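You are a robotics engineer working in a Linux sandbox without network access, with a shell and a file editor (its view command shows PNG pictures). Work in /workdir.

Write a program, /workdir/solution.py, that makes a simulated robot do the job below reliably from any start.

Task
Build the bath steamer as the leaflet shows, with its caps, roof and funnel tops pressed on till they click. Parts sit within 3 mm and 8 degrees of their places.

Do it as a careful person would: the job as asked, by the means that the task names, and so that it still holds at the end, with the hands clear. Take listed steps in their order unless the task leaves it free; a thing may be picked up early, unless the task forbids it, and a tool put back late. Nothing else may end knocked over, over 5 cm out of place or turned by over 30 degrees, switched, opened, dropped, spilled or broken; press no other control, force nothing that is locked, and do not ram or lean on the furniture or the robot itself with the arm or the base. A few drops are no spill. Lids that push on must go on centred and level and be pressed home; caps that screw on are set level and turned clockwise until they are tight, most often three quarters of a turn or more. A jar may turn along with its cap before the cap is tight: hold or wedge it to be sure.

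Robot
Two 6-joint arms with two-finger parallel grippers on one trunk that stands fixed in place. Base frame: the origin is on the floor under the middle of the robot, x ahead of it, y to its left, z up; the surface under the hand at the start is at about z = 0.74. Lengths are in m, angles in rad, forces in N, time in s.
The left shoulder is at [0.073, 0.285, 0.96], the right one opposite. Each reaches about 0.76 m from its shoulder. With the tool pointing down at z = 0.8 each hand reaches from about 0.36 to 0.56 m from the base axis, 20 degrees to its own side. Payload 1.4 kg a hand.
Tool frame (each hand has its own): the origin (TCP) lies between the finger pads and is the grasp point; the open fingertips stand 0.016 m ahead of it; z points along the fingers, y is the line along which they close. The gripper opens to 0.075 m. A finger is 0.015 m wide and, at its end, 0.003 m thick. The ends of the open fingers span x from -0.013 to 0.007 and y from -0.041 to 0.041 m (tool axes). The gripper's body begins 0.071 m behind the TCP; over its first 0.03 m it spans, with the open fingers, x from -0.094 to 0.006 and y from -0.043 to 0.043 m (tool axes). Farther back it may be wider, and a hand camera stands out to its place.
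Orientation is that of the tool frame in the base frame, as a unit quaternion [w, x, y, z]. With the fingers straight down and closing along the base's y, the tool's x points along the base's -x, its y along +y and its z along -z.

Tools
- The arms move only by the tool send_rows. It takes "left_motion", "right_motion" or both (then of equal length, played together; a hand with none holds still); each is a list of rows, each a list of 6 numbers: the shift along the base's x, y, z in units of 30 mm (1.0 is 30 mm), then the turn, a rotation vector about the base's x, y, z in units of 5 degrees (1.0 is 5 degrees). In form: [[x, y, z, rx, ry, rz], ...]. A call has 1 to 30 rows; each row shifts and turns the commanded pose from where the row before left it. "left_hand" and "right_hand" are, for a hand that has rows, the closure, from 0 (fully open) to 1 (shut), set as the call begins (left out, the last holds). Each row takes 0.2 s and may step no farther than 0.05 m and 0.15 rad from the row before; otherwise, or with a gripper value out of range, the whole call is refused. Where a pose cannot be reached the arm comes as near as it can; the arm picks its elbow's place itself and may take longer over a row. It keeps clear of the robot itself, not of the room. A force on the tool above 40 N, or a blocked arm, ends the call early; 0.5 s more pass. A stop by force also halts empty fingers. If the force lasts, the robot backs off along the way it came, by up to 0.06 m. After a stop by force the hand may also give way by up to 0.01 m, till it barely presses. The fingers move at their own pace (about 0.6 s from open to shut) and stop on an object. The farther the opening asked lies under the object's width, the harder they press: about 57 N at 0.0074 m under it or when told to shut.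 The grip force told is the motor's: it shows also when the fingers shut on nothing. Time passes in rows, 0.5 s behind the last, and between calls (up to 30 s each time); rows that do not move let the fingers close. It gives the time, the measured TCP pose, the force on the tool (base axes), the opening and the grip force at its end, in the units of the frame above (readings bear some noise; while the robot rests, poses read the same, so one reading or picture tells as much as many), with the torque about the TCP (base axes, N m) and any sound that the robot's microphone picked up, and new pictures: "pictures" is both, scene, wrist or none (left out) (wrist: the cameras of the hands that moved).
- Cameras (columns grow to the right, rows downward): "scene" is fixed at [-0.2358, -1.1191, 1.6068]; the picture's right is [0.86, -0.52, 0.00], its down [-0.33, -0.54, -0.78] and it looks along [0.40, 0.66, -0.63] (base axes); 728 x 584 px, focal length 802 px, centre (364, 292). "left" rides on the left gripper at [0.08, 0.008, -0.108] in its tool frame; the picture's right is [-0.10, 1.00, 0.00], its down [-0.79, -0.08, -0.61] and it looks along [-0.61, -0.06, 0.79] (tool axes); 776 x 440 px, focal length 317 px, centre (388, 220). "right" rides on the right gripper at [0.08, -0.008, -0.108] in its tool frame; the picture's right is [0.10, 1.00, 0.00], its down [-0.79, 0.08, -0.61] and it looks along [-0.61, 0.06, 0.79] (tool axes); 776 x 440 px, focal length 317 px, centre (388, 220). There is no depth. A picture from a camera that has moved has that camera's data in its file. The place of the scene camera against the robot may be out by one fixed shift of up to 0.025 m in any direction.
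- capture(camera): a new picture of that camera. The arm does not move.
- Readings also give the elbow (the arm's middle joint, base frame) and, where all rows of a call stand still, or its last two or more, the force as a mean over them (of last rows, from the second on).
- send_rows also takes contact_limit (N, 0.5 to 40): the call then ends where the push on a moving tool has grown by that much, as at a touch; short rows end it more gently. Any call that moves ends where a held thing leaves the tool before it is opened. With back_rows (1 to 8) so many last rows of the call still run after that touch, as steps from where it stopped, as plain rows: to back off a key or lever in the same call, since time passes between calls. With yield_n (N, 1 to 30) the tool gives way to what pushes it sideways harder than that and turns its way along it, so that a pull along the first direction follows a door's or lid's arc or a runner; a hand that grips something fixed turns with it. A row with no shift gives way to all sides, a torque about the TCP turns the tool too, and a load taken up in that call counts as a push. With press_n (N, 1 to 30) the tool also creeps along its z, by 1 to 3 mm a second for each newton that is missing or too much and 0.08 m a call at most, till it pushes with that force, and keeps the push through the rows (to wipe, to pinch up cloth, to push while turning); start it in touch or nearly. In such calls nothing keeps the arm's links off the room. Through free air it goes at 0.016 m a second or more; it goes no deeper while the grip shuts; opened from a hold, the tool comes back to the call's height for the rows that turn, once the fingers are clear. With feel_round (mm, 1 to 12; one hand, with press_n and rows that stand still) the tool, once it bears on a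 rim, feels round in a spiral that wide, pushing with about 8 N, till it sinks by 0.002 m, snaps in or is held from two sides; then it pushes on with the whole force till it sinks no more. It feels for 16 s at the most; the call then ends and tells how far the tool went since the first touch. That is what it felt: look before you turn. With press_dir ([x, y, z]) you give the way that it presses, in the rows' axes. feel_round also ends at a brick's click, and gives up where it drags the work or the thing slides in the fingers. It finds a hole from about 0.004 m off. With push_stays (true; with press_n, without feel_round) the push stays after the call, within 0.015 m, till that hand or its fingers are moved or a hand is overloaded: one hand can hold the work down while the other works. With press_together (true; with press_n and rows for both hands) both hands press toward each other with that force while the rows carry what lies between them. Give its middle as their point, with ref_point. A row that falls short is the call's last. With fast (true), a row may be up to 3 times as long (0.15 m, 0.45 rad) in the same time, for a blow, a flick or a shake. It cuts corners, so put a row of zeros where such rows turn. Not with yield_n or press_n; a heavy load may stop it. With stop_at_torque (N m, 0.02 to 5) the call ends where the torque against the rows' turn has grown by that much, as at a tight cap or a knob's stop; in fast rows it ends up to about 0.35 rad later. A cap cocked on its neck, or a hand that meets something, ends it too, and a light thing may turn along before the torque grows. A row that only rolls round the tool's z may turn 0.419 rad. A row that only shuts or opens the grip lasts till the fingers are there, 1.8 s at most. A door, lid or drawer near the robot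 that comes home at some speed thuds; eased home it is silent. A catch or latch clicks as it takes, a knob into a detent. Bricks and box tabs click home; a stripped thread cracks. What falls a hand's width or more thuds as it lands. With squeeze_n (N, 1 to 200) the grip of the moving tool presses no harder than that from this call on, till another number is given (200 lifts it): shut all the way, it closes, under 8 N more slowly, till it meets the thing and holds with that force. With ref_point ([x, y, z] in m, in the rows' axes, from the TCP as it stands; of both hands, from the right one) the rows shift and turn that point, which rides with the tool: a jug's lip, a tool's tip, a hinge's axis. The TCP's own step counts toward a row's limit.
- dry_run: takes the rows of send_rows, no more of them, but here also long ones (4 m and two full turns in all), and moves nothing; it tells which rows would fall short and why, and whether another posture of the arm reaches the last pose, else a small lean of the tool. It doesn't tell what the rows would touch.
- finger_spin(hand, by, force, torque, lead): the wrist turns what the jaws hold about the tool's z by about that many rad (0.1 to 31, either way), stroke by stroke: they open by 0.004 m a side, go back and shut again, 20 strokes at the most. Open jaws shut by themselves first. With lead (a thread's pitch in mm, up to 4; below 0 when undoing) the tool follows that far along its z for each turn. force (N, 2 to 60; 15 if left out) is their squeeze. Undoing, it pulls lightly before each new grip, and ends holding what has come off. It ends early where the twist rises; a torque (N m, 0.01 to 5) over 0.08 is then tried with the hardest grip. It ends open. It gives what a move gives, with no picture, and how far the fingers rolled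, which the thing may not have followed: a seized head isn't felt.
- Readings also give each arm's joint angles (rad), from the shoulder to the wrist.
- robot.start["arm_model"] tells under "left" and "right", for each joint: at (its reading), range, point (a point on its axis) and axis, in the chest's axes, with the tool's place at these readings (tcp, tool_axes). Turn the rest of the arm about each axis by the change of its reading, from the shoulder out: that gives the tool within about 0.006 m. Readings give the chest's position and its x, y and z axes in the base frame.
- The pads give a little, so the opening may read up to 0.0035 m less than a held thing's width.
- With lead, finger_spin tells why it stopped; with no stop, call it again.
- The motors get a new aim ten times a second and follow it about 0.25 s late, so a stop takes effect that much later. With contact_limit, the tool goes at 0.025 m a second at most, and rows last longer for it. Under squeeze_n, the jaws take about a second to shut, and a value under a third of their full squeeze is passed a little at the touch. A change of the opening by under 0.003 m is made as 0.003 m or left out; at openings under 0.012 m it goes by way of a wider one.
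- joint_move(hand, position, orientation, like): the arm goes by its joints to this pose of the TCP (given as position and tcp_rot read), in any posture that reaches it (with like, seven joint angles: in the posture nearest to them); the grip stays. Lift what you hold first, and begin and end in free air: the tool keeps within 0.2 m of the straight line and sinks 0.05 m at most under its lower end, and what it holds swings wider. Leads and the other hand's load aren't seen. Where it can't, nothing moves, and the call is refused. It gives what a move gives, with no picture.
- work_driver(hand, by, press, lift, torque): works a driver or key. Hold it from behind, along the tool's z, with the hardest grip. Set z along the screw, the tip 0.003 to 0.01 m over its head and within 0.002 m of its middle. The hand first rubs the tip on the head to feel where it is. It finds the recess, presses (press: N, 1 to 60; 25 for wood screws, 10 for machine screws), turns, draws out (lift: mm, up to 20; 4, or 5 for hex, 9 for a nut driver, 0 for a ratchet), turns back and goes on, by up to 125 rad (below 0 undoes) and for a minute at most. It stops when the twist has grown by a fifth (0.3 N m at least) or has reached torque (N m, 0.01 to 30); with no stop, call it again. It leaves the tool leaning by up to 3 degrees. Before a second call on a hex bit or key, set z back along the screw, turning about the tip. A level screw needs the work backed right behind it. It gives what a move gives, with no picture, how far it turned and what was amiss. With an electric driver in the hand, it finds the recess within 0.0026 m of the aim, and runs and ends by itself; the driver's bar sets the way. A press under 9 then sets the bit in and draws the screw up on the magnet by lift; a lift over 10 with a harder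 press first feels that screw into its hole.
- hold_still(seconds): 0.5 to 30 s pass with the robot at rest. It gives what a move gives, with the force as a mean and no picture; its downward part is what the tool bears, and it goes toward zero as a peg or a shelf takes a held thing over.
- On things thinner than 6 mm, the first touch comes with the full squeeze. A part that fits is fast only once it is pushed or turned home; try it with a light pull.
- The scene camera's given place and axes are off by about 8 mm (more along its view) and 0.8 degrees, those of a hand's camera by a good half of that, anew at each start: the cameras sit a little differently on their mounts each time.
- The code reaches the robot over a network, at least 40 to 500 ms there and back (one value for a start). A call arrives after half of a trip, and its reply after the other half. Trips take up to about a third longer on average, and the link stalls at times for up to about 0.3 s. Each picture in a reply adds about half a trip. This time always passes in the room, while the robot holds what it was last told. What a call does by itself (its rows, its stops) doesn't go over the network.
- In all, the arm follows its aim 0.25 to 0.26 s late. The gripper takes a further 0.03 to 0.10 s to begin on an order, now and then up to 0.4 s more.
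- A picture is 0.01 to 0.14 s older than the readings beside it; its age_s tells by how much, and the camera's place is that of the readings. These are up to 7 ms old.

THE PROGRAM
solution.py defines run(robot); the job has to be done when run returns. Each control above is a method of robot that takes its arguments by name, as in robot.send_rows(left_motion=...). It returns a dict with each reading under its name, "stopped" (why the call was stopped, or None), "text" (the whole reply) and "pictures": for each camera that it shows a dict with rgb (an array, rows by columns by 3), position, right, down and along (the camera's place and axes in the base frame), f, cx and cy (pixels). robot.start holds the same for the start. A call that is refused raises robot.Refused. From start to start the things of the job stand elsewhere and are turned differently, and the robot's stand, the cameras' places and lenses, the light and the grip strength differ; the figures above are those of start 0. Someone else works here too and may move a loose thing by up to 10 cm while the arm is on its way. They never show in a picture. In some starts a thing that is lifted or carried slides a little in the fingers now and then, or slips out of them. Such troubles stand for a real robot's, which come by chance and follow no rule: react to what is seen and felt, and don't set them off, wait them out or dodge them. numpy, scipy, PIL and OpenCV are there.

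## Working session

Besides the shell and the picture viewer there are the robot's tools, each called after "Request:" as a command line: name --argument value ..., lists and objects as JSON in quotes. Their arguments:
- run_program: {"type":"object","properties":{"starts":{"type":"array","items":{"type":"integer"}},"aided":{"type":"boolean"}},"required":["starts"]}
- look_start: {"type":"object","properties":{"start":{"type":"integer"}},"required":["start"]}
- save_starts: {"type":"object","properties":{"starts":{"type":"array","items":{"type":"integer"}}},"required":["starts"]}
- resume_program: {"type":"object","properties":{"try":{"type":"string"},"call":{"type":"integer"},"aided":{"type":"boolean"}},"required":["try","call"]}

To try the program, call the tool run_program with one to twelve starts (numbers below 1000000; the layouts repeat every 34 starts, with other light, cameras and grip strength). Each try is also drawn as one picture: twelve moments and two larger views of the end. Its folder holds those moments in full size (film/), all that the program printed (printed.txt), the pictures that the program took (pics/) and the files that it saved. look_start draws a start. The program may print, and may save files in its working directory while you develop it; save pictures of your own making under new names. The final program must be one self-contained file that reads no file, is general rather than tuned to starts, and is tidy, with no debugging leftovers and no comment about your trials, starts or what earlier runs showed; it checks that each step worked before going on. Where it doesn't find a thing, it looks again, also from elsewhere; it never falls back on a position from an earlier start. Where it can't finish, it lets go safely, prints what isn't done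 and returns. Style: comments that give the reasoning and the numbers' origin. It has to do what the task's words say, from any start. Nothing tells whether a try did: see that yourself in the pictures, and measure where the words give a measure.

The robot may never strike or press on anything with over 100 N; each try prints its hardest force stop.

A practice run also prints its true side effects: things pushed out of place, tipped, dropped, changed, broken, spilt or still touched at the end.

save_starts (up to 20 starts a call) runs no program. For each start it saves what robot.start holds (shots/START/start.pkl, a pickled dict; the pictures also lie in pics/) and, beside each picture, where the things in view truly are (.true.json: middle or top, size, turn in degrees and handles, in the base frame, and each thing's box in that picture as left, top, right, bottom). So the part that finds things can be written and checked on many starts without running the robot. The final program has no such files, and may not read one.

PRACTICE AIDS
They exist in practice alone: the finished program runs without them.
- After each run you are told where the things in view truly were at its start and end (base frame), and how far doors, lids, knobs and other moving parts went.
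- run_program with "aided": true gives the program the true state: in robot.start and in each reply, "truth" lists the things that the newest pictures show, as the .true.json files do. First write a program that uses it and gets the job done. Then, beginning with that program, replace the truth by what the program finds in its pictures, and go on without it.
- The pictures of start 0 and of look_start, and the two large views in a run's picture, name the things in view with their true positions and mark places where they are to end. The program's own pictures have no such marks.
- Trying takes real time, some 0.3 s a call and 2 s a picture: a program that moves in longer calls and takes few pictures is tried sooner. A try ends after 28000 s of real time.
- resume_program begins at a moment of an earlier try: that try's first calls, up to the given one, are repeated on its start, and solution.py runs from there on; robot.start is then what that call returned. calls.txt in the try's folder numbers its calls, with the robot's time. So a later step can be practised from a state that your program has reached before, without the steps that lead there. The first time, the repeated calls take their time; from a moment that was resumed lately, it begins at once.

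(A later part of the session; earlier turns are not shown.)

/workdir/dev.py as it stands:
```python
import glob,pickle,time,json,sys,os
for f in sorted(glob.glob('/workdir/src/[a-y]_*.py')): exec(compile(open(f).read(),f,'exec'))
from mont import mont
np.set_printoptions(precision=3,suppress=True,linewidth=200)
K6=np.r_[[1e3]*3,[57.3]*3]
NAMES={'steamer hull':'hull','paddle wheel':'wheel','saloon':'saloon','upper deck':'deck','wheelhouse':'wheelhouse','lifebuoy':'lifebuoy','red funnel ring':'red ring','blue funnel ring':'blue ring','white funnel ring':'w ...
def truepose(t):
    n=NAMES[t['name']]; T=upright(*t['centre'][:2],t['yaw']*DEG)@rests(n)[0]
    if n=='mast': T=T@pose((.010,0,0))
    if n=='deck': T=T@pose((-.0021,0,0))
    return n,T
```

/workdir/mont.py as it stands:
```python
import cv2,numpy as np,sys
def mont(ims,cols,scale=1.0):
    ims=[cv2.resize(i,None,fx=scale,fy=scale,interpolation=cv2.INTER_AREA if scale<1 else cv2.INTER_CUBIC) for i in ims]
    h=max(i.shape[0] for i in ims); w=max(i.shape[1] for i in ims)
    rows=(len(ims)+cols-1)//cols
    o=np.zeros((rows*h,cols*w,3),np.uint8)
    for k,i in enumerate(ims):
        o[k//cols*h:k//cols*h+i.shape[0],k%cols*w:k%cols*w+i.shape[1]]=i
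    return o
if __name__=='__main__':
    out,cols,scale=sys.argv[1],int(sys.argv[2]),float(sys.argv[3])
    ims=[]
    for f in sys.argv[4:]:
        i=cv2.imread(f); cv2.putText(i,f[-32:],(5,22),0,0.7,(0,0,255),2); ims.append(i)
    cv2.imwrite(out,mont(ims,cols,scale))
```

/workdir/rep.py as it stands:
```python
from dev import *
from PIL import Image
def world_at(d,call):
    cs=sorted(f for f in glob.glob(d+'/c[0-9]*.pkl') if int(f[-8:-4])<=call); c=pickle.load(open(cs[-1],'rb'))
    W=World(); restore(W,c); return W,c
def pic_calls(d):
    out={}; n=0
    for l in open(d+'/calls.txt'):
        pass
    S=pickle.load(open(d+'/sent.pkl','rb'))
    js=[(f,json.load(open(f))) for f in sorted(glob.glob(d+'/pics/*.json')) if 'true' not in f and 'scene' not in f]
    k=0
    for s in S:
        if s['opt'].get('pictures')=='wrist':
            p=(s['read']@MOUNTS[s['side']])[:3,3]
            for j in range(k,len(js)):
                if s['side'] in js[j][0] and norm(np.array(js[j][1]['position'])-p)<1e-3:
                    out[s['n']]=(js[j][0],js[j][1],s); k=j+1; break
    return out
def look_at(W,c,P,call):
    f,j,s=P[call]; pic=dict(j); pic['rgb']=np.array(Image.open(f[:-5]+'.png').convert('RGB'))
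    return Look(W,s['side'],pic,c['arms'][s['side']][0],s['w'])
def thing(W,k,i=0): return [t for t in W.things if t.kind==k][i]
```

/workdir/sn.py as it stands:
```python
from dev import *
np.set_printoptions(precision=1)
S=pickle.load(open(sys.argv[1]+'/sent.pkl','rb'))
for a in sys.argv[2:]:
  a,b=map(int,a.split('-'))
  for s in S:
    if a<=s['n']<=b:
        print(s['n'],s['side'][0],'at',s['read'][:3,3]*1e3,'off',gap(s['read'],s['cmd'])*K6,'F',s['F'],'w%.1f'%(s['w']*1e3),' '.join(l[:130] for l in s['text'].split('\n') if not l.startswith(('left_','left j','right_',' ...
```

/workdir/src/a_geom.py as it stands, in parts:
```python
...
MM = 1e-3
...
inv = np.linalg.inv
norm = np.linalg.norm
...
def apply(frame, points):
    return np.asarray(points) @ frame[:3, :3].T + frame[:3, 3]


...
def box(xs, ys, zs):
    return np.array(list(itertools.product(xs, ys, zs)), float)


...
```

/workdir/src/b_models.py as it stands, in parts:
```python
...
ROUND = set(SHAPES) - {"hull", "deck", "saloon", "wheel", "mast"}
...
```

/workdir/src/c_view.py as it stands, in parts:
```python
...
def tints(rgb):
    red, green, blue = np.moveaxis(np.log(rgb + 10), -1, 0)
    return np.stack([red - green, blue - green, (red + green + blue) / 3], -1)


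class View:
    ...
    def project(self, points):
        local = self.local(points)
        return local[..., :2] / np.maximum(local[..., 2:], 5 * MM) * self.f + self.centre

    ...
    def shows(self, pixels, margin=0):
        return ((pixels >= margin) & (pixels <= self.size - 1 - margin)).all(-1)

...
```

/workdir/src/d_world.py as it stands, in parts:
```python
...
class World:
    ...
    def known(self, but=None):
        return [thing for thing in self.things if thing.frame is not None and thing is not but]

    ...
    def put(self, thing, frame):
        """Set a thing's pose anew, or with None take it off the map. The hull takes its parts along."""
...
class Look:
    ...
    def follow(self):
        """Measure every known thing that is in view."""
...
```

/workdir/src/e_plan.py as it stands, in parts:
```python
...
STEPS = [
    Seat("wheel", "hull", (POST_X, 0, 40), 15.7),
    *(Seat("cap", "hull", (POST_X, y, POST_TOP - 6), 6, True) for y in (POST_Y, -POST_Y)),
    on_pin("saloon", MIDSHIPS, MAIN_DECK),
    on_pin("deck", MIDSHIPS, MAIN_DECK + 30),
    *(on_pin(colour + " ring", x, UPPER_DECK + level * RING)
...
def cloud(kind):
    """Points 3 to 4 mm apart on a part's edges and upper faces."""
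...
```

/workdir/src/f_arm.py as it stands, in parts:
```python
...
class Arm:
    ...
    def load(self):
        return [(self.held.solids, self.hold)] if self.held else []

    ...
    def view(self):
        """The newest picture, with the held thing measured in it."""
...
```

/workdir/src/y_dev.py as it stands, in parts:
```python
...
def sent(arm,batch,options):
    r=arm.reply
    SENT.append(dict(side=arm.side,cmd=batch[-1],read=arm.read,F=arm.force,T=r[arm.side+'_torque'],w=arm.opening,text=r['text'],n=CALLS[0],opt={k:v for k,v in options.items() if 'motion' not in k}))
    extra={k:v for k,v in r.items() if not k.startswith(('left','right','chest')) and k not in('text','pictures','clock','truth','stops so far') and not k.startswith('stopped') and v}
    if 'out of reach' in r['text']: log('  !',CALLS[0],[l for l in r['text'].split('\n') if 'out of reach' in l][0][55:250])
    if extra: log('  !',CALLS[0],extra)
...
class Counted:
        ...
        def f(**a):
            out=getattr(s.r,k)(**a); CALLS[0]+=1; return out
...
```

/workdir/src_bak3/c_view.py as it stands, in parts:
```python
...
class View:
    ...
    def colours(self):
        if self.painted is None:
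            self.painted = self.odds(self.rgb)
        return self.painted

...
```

View /tmp/m.png

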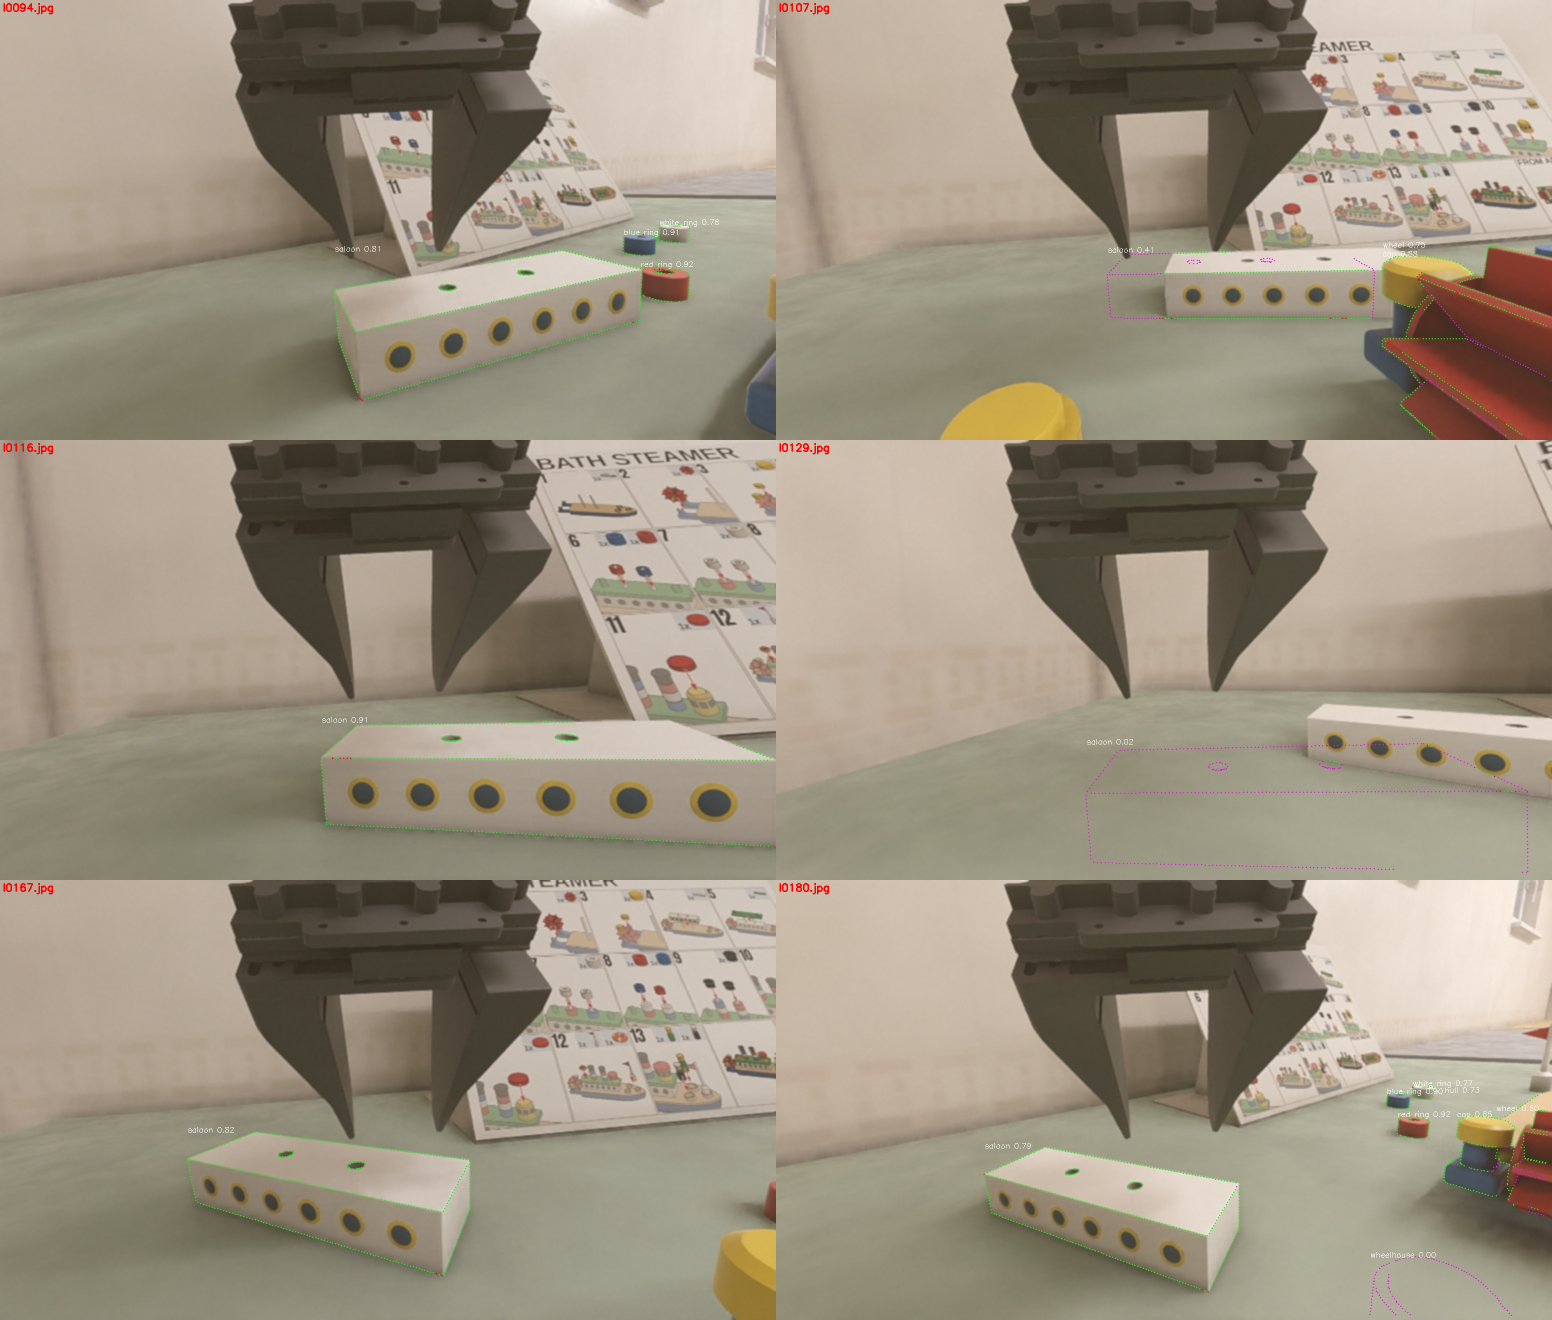

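```bash
cd /workdir && grep -n -E "^(saloon|deck) |JAM|TROUBLE|  h |  hold|look|shifted|sits" runs/024_start14/log.txt | sed -n '/saloon left\|saloon right/,/deck [lr]/p' | cut -c1-150 | head -50;  grep -n -E "^(saloon|deck) |JAM|TROUBLE|  h |  hold|look|shifted|sits" runs/024_start31/log.txt | grep -v votes| sed -n '/saloon left\|saloon right/,/deck [lr]/p' | cut -c1-150 | head -70
```

```text
88:saloon left 0.96 True call 88 [22, 22]
89:  look 89 wheel:0.46
90:  look 90 wheel:0.36
93:  hold 0.77 [ 0.1 -0.   0.4  0.   0.1  0. ]
94:  hold 0.77 [-0.3 -0.   0.   0.1 -0.4 -0.1]
95:  look 98 hull:0.48
96:  hold 0.76 [ 0. -0. -0.  0.  0. -0.]
97:shifted hull [ 0.  -3.   0.2  0.1 -0.   0.2]
98:  look 99 hull:0.51
99:  h 97.80 [ 0.1 -0.1  0.7] [-1.   0.3  0.7]
100:  h 95.30 [ 0.6 -0.1  0.4] [ 1.9 -0.6  3.9]
101:  h 92.80 [ 0.1 -0.6  2.4] [ 3.  -0.7  7.3]
102:  h 89.80 [ 0.1 -0.2  4.8] [ 0.3 -0.1  9.5]
103:  JAM 106
104:  hold 0.75 [-0.  0.  0.  0.  0. -0.]
105:  look 107 hull:0.48
106:TROUBLE 107 the hull isn't where it was
107:  hold 0.76 [ 0.2  0.  -0.1 -0.   0.3  0.1]
108:  look 108 hull:0.54
109:  hold 0.86 [ 0.1 -0.   0.   0.  -0.5 -0.1]
110:  sits [ 1.1 -0.2  0.1 -0.  -0.1 -0.1] 0
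111:saloon left 2.41 True call 117 [15, 15]
114:  hold 0.85 [-0.7  0.   0.6 -0.2 -0.2  0. ]
115:  hold 0.82 [ 0.1 -0.  -0.1 -0.1  0.1  0.1]
117:  h 97.80 [-0.2  0.4 -0.2] [ 2.4 -2.1  0.3]
118:  h 95.30 [-0.2  0.4  1.8] [ 2.9 -2.4  3.2]
119:  h 92.80 [-0.1  0.4  3.8] [ 1.1 -3.   7.3]
120:  h 89.80 [-0.2  0.9  6.2] [ 1.4 -3.   7.9]
121:  JAM 138
122:  hold 0.86 [-0.  -0.   0.1 -0.1 -0.  -0. ]
123:TROUBLE 139 the hull isn't where it was
124:  hold 0.88 [-0. -0.  0. -0. -0. -0.]
125:  hold 0.83 [ 0.1  0.  -0.1  0.1  0.  -0. ]
126:  sits [ 0.4 -0.3  0.1 -0.  -0.2 -0.3] 0
127:saloon left 2.88 True call 148 [15, 15]
128:deck votes 395.55
129:deck votes 406.00
132:  hold 0.76 [-1.   0.1 -0.2 -0.1  0.3 -0.2]
133:  hold 0.75 [-0.2 -0.1  0.2 -0.  -0.3 -0.1]
134:  look 158 hull:0.53
135:  h 97.80 [0.1 0.  0.7] [ 1.9 -0.6  0.3]
136:  h 95.30 [-0.6 -0.4  0.5] [ 1.4 -0.9  0.5]
137:  h 92.80 [-0.6  0.6 -0.7] [-0.7  0.3  0. ]
138:  h 89.80 [-1.   0.   0.4] [-0.4  0.4  0.1]
139:  h 5.00 [0.  0.7 0.8] [-0.3  0.3 -0.1]
140:  h -3.00 [-0.5 -0.   2.2] [-0.2  1.7  1.7]
141:  sits [-0.5  0.2 -0.   0.1 -0.1  0.3] 0
142:deck left 3.27 True call 170 [-16, -16]
82:saloon left 2.00 True call 93 [28, 28]
84:  look 95 hull:0.46 lifebuoy:0.53
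86:  look 96 hull:0.33
89:  hold 0.69 [-0.   0.   0.5  0.   0.4  0.4]
90:  hold 0.72 [-0.1 -0.   0.1  0.1 -0.1  0. ]
91:  look 104 hull:0.47
92:  hold 0.70 [ 0.  0. -0.  0.  0. -0.]
93:  look 105 hull:0.47
95:TROUBLE 105 the hull can't be made out from here
96:  hold 0.62 [-0.1 -0.   0.1 -0.1  0.   0. ]
97:  hold 0.78 [ 0.1 -0.   0.1 -0.1 -0.3 -0. ]
100:  hold 0.75 [-0. -0. -0.  0.  0. -0.]
105:  look 112 red ring:0.54
107:  hold 0.82 [ 0.  -0.  -0.1  0.  -0.   0. ]
108:  sits [ 2.5 -0.5  0.1 -0.  -0.2 -0.2] 0
109:saloon left 3.07 True call 123 [22, 22]
112:  hold 0.75 [ 0.4  0.   0.1 -0.1  0.7 -0.1]
113:  hold 0.72 [ 0.1 -0.  -0.3  0.   0.2 -0.1]
114:  look 133 hull:0.52
117:  h 97.80 [-0.5 -0.5  0.5] [-1.1  1.3 -1.3]
118:  h 95.30 [0.9 0.2 1.7] [ 0.8 -1.1  0.8]
119:  h 92.80 [ 0.6 -1.1  2.5] [ 2.  -1.6  3.9]
120:  h 89.80 [ 0.  -2.1  5.3] [ 1.9 -0.1  7.5]
121:  JAM 148
122:  hold 0.75 [-0. -0.  0.  0. -0. -0.]
123:  look 149 hull:0.51
124:  h 97.80 [ 0.1 -0.4  0.4] [ 2.1 -1.8  0.2]
125:  h 95.30 [-0.3 -0.1  0.9] [ 2.7 -1.1  2.5]
126:  h 92.80 [-0.4 -0.2  2.6] [ 1.2 -1.   5.9]
127:  h 89.80 [-0.8 -0.9  5.6] [ 2.2 -1.3  7.5]
128:  JAM 156
129:  hold 0.75 [ 0.   0.  -0.1  0.   0.   0. ]
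130:  look 157 hull:0.51
131:  h 97.80 [-0.5 -0.  -0.3] [ 1.9 -0.8 -0.2]
132:  h 95.30 [-0.2 -0.2  0.7] [ 1.8 -0.8  2.9]
133:  h 92.80 [-0.  -0.1  2.6] [ 0.7 -0.3  5.1]
134:  h 89.80 [-0.5 -0.8  4.8] [1.7 0.6 9.9]
135:  JAM 164
136:  hold 0.73 [-0.  0.  0. -0. -0.  0.]
137:  look 165 hull:0.52
138:  h 97.80 [ 0.2  0.5 -1.2] [ 2.  -0.4 -0.4]
139:  h 95.30 [0.7 0.4 0.5] [ 2.  -0.7  0.3]
140:  h 92.80 [ 0.5  1.1 -0.5] [ 4.8 -2.5  0. ]
141:  h 89.80 [-0.8  0.4 -1. ] [-2.2  1.  -1.2]
142:  h 5.00 [-0.   0.4  2. ] [-0.6  1.   0.3]
143:  h -3.00 [0.3 0.4 2.7] [ 0.7 -0.1  4.8]
144:  look 177 saloon:0.54
145:  sits [ 0.6  1.3  0.2  0.1  0.  -0. ] 0
146:deck left 3.55 False call 177 [8, 8]
```

```bash
cd /workdir/runs && python3 ../mont.py /tmp/m.png 1 1 024_start14/l0107.jpg 024_start31/l0149.jpg
```

```text
(no output)
```

View /tmp/m.png

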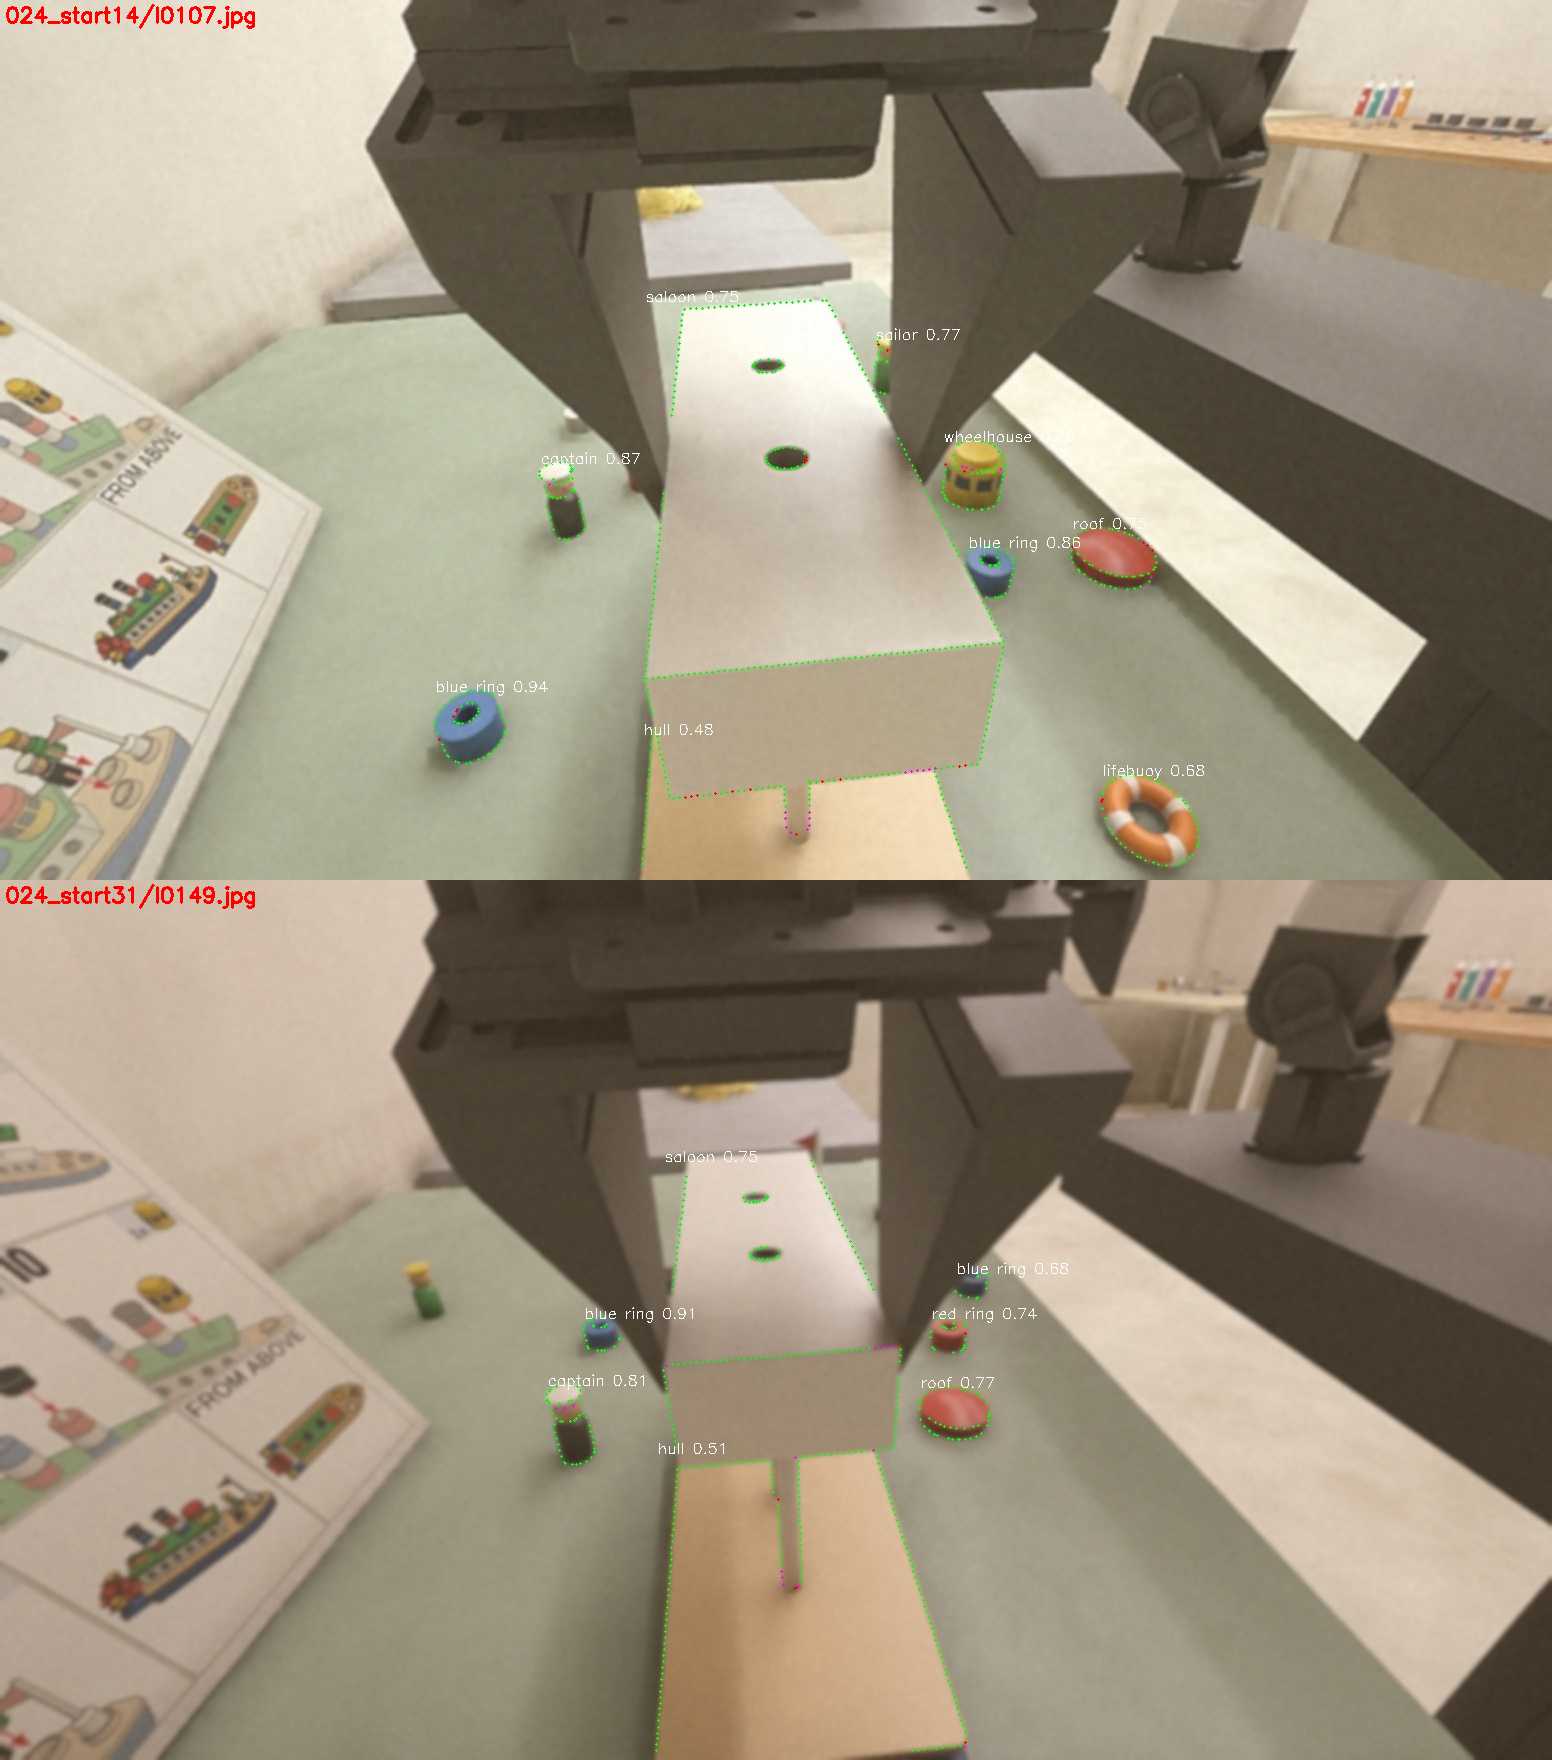

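```bash
cd /workdir && cat > t25.py <<'E'
from rep import *
allt=[]
for d,calls in (('runs/024_start14',(98,107,139,158,170,200,250,300)),('runs/024_start31',(95,96,104,149,177,220,260,300)),('runs/024_start20',range(40,400,13)),('runs/024_start27',range(40,400,13))):
  P=pic_calls(d)
  for n in calls:
    if n not in P: continue
    W,c=world_at(d,n)
    if W.hull.frame is None: continue
    lk=look_at(W,c,P,n)
    pts=apply(W.hull.frame,box(np.arange(-110,80,4),np.arange(-42,43,4),[36])*MM)
    px=lk.view.project(pts); ok=lk.view.shows(px,2)
    t=(tints(lk.view.rgb)-lk.view.table)[tuple(px[ok,::-1].round().astype(int).T)]
    t=t[(t[:,0]>0.11)&(t[:,0]<.35)&(t[:,1]<-0.06)&(t[:,1]>-.4)]
    if len(t)>30:
        col=lk.view.colours[tuple(px[ok,::-1].round().astype(int).T)]
        print(d[-2:],n,len(t),np.percentile(t,(10,50,90),axis=0).T.ravel(),lk.view.table)
E
python3 t25.py; grep -n -B12 -A3 "TROUBLE 257" runs/024_start30/log.txt | cut -c1-160;  grep -n -B8 -A3 "TROUBLE 281" runs/024_start25/log.txt | cut -c1-160; grep -n -B3 -A1 "poor route" runs/024_start21/log.txt | cut -c1-160
```

```text
14 98 100 [ 0.124  0.181  0.196 -0.168 -0.144 -0.067 -0.153 -0.085  0.154] [-0.015 -0.138  5.162]
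14 107 97 [ 0.126  0.173  0.19  -0.165 -0.135 -0.065 -0.129 -0.077  0.145] [-0.015 -0.138  5.197]
14 158 334 [ 0.124  0.167  0.193 -0.17  -0.128 -0.068 -0.131 -0.027  0.173] [-0.012 -0.139  5.249]
14 170 241 [ 0.146  0.192  0.213 -0.184 -0.108 -0.072 -0.594 -0.327  0.093] [-0.009 -0.143  5.073]
14 300 75 [ 0.141  0.171  0.2   -0.281 -0.142 -0.093 -0.374 -0.061  0.069] [-0.019 -0.166  4.957]
31 95 181 [ 0.117  0.136  0.167 -0.222 -0.083 -0.066 -0.424 -0.099  0.125] [ 0.04  -0.134  5.04 ]
31 96 191 [ 0.121  0.14   0.196 -0.299 -0.1   -0.067 -0.519 -0.11   0.078] [ 0.04  -0.129  5.086]
31 104 198 [ 0.134  0.168  0.194 -0.168 -0.12  -0.066 -0.155 -0.069  0.161] [ 0.035 -0.149  5.107]
31 149 530 [ 0.132  0.158  0.195 -0.165 -0.116 -0.067 -0.135  0.04   0.171] [ 0.036 -0.148  5.028]
31 177 277 [ 0.159  0.192  0.21  -0.183 -0.119 -0.076 -0.556 -0.371  0.03 ] [ 0.038 -0.151  5.053]
31 220 81 [ 0.183  0.198  0.209 -0.193 -0.178 -0.162 -0.398 -0.322 -0.245] [-0.027 -0.139  4.849]
20 66 369 [ 0.147  0.159  0.17  -0.125 -0.112 -0.101  0.058  0.115  0.175] [-0.01  -0.119  4.979]
20 105 39 [ 0.132  0.161  0.184 -0.157 -0.12  -0.08  -0.184 -0.039  0.076] [-0.053 -0.061  5.35 ]
20 118 373 [ 0.146  0.193  0.223 -0.129 -0.082 -0.068 -0.53  -0.4   -0.036] [-0.047 -0.062  5.209]
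20 287 161 [ 0.16   0.181  0.197 -0.167 -0.141 -0.12  -0.276 -0.066  0.009] [-0.021 -0.111  4.928]
20 300 311 [ 0.129  0.176  0.193 -0.175 -0.137 -0.077 -0.619 -0.152 -0.064] [-0.023 -0.103  4.975]
20 339 208 [ 0.156  0.182  0.198 -0.166 -0.145 -0.095 -0.214 -0.058  0.004] [-0.022 -0.11   4.952]
27 53 325 [ 0.156  0.167  0.18  -0.13  -0.119 -0.107  0.066  0.138  0.202] [-0.081 -0.079  4.822]
27 92 986 [ 0.142  0.151  0.162 -0.121 -0.111 -0.103  0.087  0.157  0.179] [-0.025 -0.097  5.119]
27 209 104 [ 0.111  0.121  0.131 -0.098 -0.083 -0.065 -1.052 -1.012 -0.876] [-0.09  -0.061  4.981]
167-  hold 0.74 [ 0.   0.1 -0.  -0.  -0.1  0. ]
168-  resettle [-0.   0.9 -0.1] [-0.5  0.3  0.1]
169-  h 42.80 [-0.3  0.4  0. ] [-1.1 -0.4  0.5]
170-  h 40.30 [-0.1  0.3  0. ] [0.5 0.  1.1]
171-  h 37.80 [ 1.  -0.6 -0.5] [-0.5  1.2  0.8]
172-  h 34.80 [ 0.8 -1.   0.5] [-0.2  0.3  0.6]
173-  h 5.00 [ 1.2 -1.   0.3] [-0.5  0.1  1.4]
174-  h -3.00 [ 0.8 -1.1  1.9] [1.9 1.7 8.9]
175-  sits [ 0.2 -0.3  0.2 -0.  -0.1 -1.4] 0
176-blue ring right 1.30 True call 249 [15, 15]
177-  at [-0.2  0.6  0.2 -0.   0.1 -0. ] [-1.9  1.3  0.2]
178-  width 0.00 24.60 [-1.   0.2  0.8]
179:TROUBLE 257 the fingers missed the blue ring
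180-  look 258 blue ring:0.00
181-blue ring right 1.31 True call 258 [15, 15]
182-lost blue ring
174-  h -3.00 [0.8 0.6 2.4] [-1.6 -0.2  6.7]
175-  sits [ 0.4  0.1  0.6 -0.  -0.  -1. ] 0
176-white ring right 3.83 True call 268 [40, 40]
177-  at [ 0.2  0.3  0.2 -0.3  0.3 -0.2] [-3.   0.1  0.9]
178-  width 23.80 24.60 [-3.9  0.6  0.2]
179-  hold 0.75 [-13.4  -0.2  -1.4  -0.    2.    0. ]
180-  hold 0.66 [-13.5   0.1  -3.9   0.  -27.   -0. ]
181-  resettle [6.  2.1 9.3] [-3.1 -1.9 32.9]
182:TROUBLE 281 the right hand doesn't get to its aim
183-  hold 0.21 [-1.   0.  -0.2  0.  -0.1 -0. ]
184-  look 282 white ring:0.21 roof:0.23
185-  hold 0.08 [-0.1 -0.   0.  -0.   0.   0. ]
184-  hold 0.88 [ 0.4  0.   0.2  0.1 -0.1 -0.1]
185-  sits [-0.5 -0.3  0.2  0.1  0.  -0. ] 0
186-saloon right 3.03 True call 200 [40, 40]
187:poor route 201 1.12 10
188:poor route 203 1.10 18
189-  at [-0.3  0.3 -0.5 -0.3  0.3  0.1] [-0.7 -1.9  0.8]
190-  width 51.30 52.00 [-0.2  0.4  0.7]
191:poor route 210 1.11 10
192-  hold 0.90 [-0.5  0.  -0.5  0.2 -0.3  0.1]
```

```bash
cd /workdir/runs && sed -n 185,200p 024_start25/log.txt | cut -c1-150; ls 024_start25/l02[789]* | tr '\n' ' '; python3 ../mont.py /tmp/m.png 2 0.5 $(ls 024_start25/l027[5-9]* 024_start25/l028[0-4]* | head -4) 024_start30/l025[0-2].jpg; cd ..; python3 sn.py runs/024_start25 275-290 | cut -c1-150
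```

```text
  hold 0.08 [-0.1 -0.   0.  -0.   0.   0. ]
  look 283 white ring:0.08
  sits [-17.7  -2.2   0.    0.   -0.1  11.1] 0
white ring right 1.08 True call 290 [8, 8]
  resettle [-0.4  0.6 -1.3] [-1.7  2.7  0.1]
  at [ 0.7  0.1  0.6  0.5 -0.   0.2] [-0.9  1.5  1.5]
  width 23.80 24.60 [-1.4  2.9  1.2]
  hold 0.78 [ 1.   0.   0.1 -0.  -0.6  0. ]
  look 303 lifebuoy:0.49
  hold 0.80 [ 0.2 -0.  -0.2 -0.  -0.5  0. ]
  look 304 lifebuoy:0.49
  resettle [-1.4 -1.   0.5] [0.9 0.9 0.7]
  h 42.80 [1.2 0.4 1.1] [-0.2  1.4  0.5]
  h 40.30 [-0.2 -0.3  0.1] [0.6 1.3 0.4]
  h 37.80 [0.  0.2 0.6] [0.4 0.3 0.5]
  h 34.80 [ 0.2 -0.4  1.6] [-0.3  0.2  1.1]
024_start25/l0270.jpg 024_start25/l0277.jpg 024_start25/l0278.jpg 024_start25/l0282.jpg 024_start25/l0283.jpg 024_start25/l0290.jpg 024_start25/l0291.jpg 024_start25/l0292.jpg 275 r at [ 682.1 -391.3  766.6] off [-0.1 -1.7  2.  -0.3  0.3 -0.2] F [-3.9  0.6  0.2] w23.8 
276 r at [ 682.  -390.1  787.7] off [-0.1 -0.5 -2.  -0.3  0.4 -0.1] F [ 0.4  0.3 -1.3] w23.8 
277 r at [ 455.8 -160.8  960.8] off [ 0.3 -1.3 -0.8 -0.2  0.3  0. ] F [ 1.1  0.2 -1.1] w23.8 
278 r at [ 446.5 -162.8  902.6] off [-0.4  0.4  1.9 -0.2  0.3  0.1] F [-0.2 -1.   0.1] w23.8 
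279 r at [ 450.8 -162.1  899.2] off [ 9.8  1.1 10.1  0.5 -3.3 -0.1] F [-2.1 -0.3 14.3] w23.8 
280 r at [ 448.2 -161.9  894.4] off [13.1  1.9 13.9  0.7 -3.9  0.2] F [-2.7 -1.3 25.1] w23.8 
281 r at [ 446.7 -161.2  890.8] off [16.1  3.4 18.1  1.  -5.   0.3] F [-3.1 -1.9 32.9] w23.8 
282 r at [ 426.5 -168.1  904.7] off [-0.5 -1.9 -0.8 -0.4 -0.   0.3] F [ 0.6  0.9 -1.1] w23.8 
283 r at [ 349.8 -649.2  775. ] off [-0.7 -0.4  6.  -0.1  0.3 -0.2] F [-0.4  0.7  0.7] w23.8 
284 r at [ 348.  -649.7  768.5] off [-1.8 -0.3  9.1  0.2  0.3 -0.4] F [-1.8  2.3 18.4] w23.8 
285 r at [ 347.  -647.6  761.9] off [-3.8  1.6 15.   0.8  0.7 -0.5] F [-4.3  3.7 31.5] w23.8 
286 r at [ 346.4 -646.2  759.9] off [-5.8  3.9 16.   1.3  1.  -0.7] F [-3.7  4.2 34.8] w23.8 
287 r at [ 347.2 -646.5  759.4] off [-6.7  5.2 17.5  1.7  1.2 -0.9] F [-4.7  5.3 37.5] w23.8 
288 r at [ 350.4 -650.   765.8] off [-5.   3.  11.8  0.8  0.7 -0.9] F [-4.3  2.5 28.5] w23.8 
289 r at [ 351.5 -651.4  771.6] off [-3.9  1.6 17.6  0.7  0.4 -0.9] F [ 0.2 -0.3  0.1] w29.5 
290 r at [ 353.2 -652.3  786. ] off [-2.3  0.3 -5.2  0.2  0.2 -0.3] F [ 0.1 -0.4 -1.3] w29.5 
```

View /tmp/m.png

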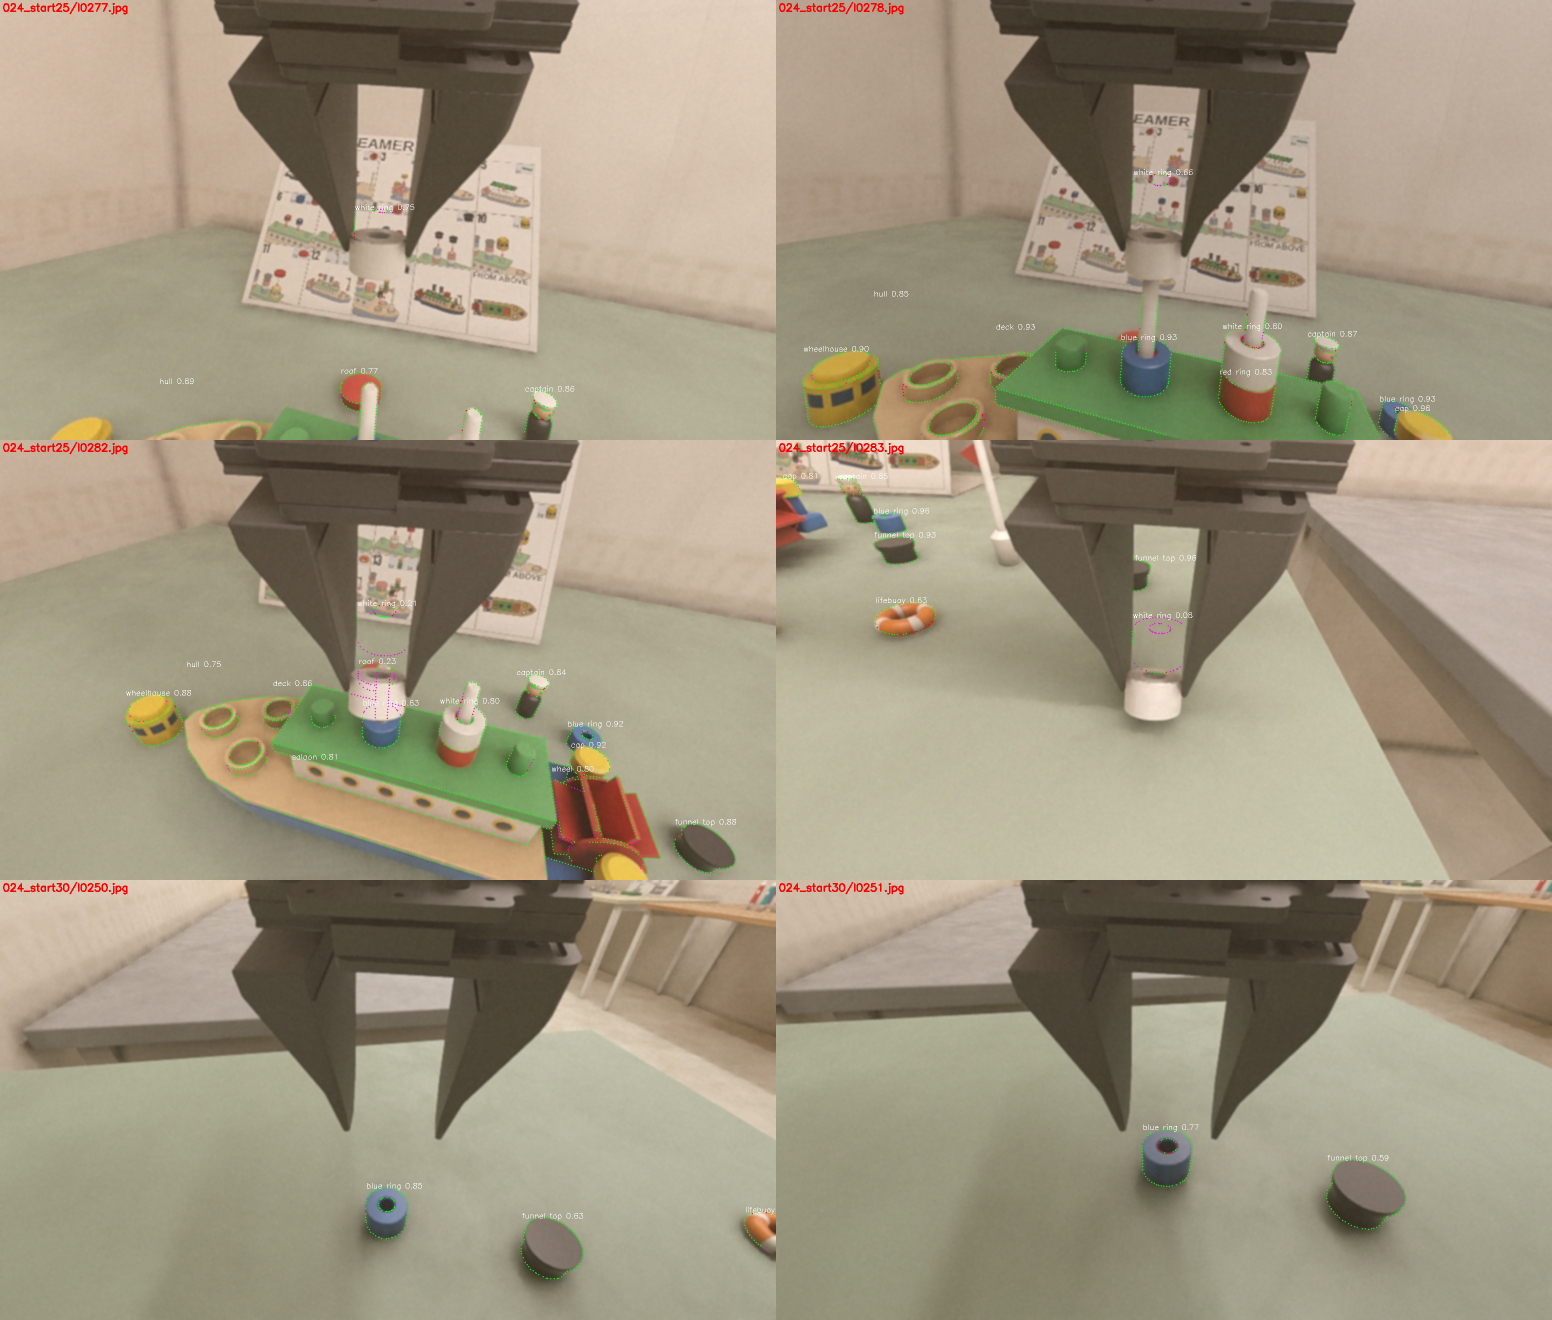

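```bash
cd /workdir && cp -r src src_bak4 && cat t_h.py ed.py; grep -l "lost hull" runs/02[0-4]*/log.txt; echo; grep -h "^  hold" runs/02[34]*/log.txt | tr -d '[]' | awk '{d=sqrt($3*$3+$4*$4+$5*$5); r=sqrt($6*$6+$7*$7+$8*$8); n++; if(d>2.5||r>4||$2<0.5) print} END{print n}' | head -70 | paste - -
```

```text
from rep import *
d=sys.argv[1]; calls=list(map(int,sys.argv[2:]))
P=pic_calls(d); W,c=world_at(d,calls[0])
for call in calls:
    L=look_at(W,c,P,call); print(call,'tint',L.view.table)
    for t in W.steamer():
        x=L.exposed(t)
        if x>.08:
            for a in ((),(24,(8,5,3,2))):
                fit,_=L.match(t,*a); print('  ',t,'%.2f'%x,'%.2f'%fit.share,gap(fit.frame,t.frame)*K6)
    L.follow(); cv2.imwrite('/tmp/r%d.jpg'%call,drawlook(L))
def sub(f,*pairs):
    f='/workdir/src/'+[x for x in __import__('os').listdir('/workdir/src') if x.startswith(f+'_')][0]
    s=open(f).read()
    for a,b in zip(pairs[::2],pairs[1::2]):
        if isinstance(a,tuple):
            assert s.count(a[0])==1,(s.count(a[0]),a)
            i=s.index(a[0]); j=s.index(a[1],i+1) if a[1] else len(s); s=s[:i]+b+s[j:]
        else:
            assert s.count(a)==1,(s.count(a),a); s=s.replace(a,b)
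    open(f,'w').write(s)
runs/020_start10/log.txt
runs/024_start31/log.txt

  hold 0.81 -3.2 -0.3 -2.3  0.9  5.1 -2.7	  hold 0.89  2.6  0.1 -0.1 -0.  -0.1 -0. 
  hold 0.78  1.  -0.  -2.4 -0.1 -0.3 -0.6	  hold 0.49  0.2 -0.  -0.2  0.  -0.1 -0.1
  hold 0.48 -0.2 -0.1  0.1  0.  -0.1 -0. 	  hold 0.49  0.2 -0.1 -0.   0.6 -0.2  1. 
  hold 0.85 1.2 0.  2.4 0.2 0.9 0. 	  hold 0.70  1.3 -0.1  1.6 -0.1 -8.1 -0.1
  hold 0.81  1.   0.   0.3 -0.  -5.6 -0. 	  hold 0.91  2.2  0.1 -2.4 -0.1  0.2  0.1
  hold 0.83  0.9 -0.  -1.6  0.2 11.6 -0.1	  hold 0.72 -0.  -0.  -0.1  0.2 10.3 -0.1
  hold 0.72 -2.5  0.  -0.6  0.1  0.2 -0.1	  hold 0.77 -2.5 -0.  -1.9  0.  22.3 -0.2
  hold 0.75 -1.2  1.4  1.9  0.6 -0.4  0.5	  hold 0.47 -0.  -0.1  0.2 -0.  -0.2  0. 
  hold 0.47  0.3 -0.1 -0.1 -0.4 -0.3  0.7	  hold 0.42  0.4 -0.1 -0.3 -0.4 -0.   0.7
  hold 0.45 -0.   0.1 -0.2 -0.  -0.2  0. 	  hold 0.75  -1.4  -0.1   2.8  -0.  -14.4  -0. 
  hold 0.22  -2.2  -0.1  -1.6  -0.  -21.7   0. 	  hold 0.82 -0.6 -0.   0.2  0.6  5.8  0.7
  hold 0.90 -0.5  0.   0.5  0.1  4.1 -0. 	  hold 0.49 -0.2 -0.   0.   0.3  0.8 -0.2
  hold 0.00 -0.  0. -0.  0.  0.  0.	  hold 0.80 -0.3 -0.  -0.4  0.1  4.   0.1
  hold 0.75 -13.4  -0.2  -1.4  -0.    2.    0. 	  hold 0.66 -13.5   0.1  -3.9   0.  -27.   -0. 
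  hold 0.21 -1.   0.  -0.2  0.  -0.1 -0. 	  hold 0.08 -0.1 -0.   0.  -0.   0.   0. 
  hold 0.77 -1.4  0.   0.6  0.  -8.  -0. 	  hold 0.49  0.1  0.1 -0.1 -0.1  0.   0.1
  hold 0.77 -0.4  0.  -0.6  0.1  5.6 -0. 	  hold 0.45  0.2 -0.  -0.3 -0.  -0.  -0.1
  hold 0.45 -0.4 -0.   0.5  0.  -0.1 -0. 	  hold 0.79 -1.2  0.  -0.6  0.2 12.1 -0.1
  hold 0.49  0.1 -0.  -0.4  0.1  0.4 -0.2	  hold 0.75   2.6  -0.    1.3  -0.1 -12.1   0.3
  hold 0.49 -2.2  0.1 -0.6 -0.1  0.1  0.1	952
```

```bash
cd /workdir && cat > holds.py <<'E'
# rebuild (look state, first hold) for every picture with a held thing
from rep import *
import copy,re
QUIET[0]=False
def log(*a): pass
import dev; dev.log=log
out=[]
for d in sys.argv[2:]:
    P=pic_calls(d); S=pickle.load(open(d+'/sent.pkl','rb'))
    cs=sorted(int(f[-8:-4]) for f in glob.glob(d+'/c[0-9]*.pkl'))
    for a,b in zip(cs,cs[1:]+[9999]):
        seg=[s for s in S if a<s['n']<=b]
        g=[s for s in seg if s['opt'].get(s['side']+'_hand')==1.0 and s['w']>.004]
        if not g: continue
        g=g[0]; W,c=world_at(d,a)
        for s in seg:
            if s['n']<g['n'] and s['n'] in P and s['n']>g['n']-16: look_at(W,c,P,s['n']).follow()
        tool=W.tool(g['side'],g['read'])[0]; tip=apply(tool,(0,0,.008))
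        t=min([t for t in W.known() if not t.seat],key=lambda t:norm(apply(t.frame,cloud(t.kind))-tip,axis=1).min())
        if t.kind=='hull': continue
        hold=inv(tool)@t.frame
        if t.kind in ROUND or t.kind=='mast': hold[1,3]=0
        W.put(t,None); calls=[]
        for s in seg:
            if s['n']>g['n']:
                if s['side']+'_hand' in s['opt'] or s['w']<.6*g['w']: break
                if s['n'] in P: calls.append(P[s['n']])
        out.append((d,t.kind,hold,dict(errors=copy.deepcopy(W.errors),spread=W.spread.astype('f4'),bare=W.bare.copy(),looked=dict(W.looked),failed=[],things=[(t.frame,None if t.seat is None else [s is t.seat for s in STEPS].index(True),t.last,t.berth,t.votes) for t in W.things],arms=c['arms']),calls))
pickle.dump(out,open(sys.argv[1],'wb')); print(len(out))
E
export OMP_NUM_THREADS=1 OPENBLAS_NUM_THREADS=1; (timeout 570 python3 holds.py /tmp/h1.pkl runs/023_* & timeout 570 python3 holds.py /tmp/h2.pkl runs/024_* ; wait)
```

```text
229
246
```

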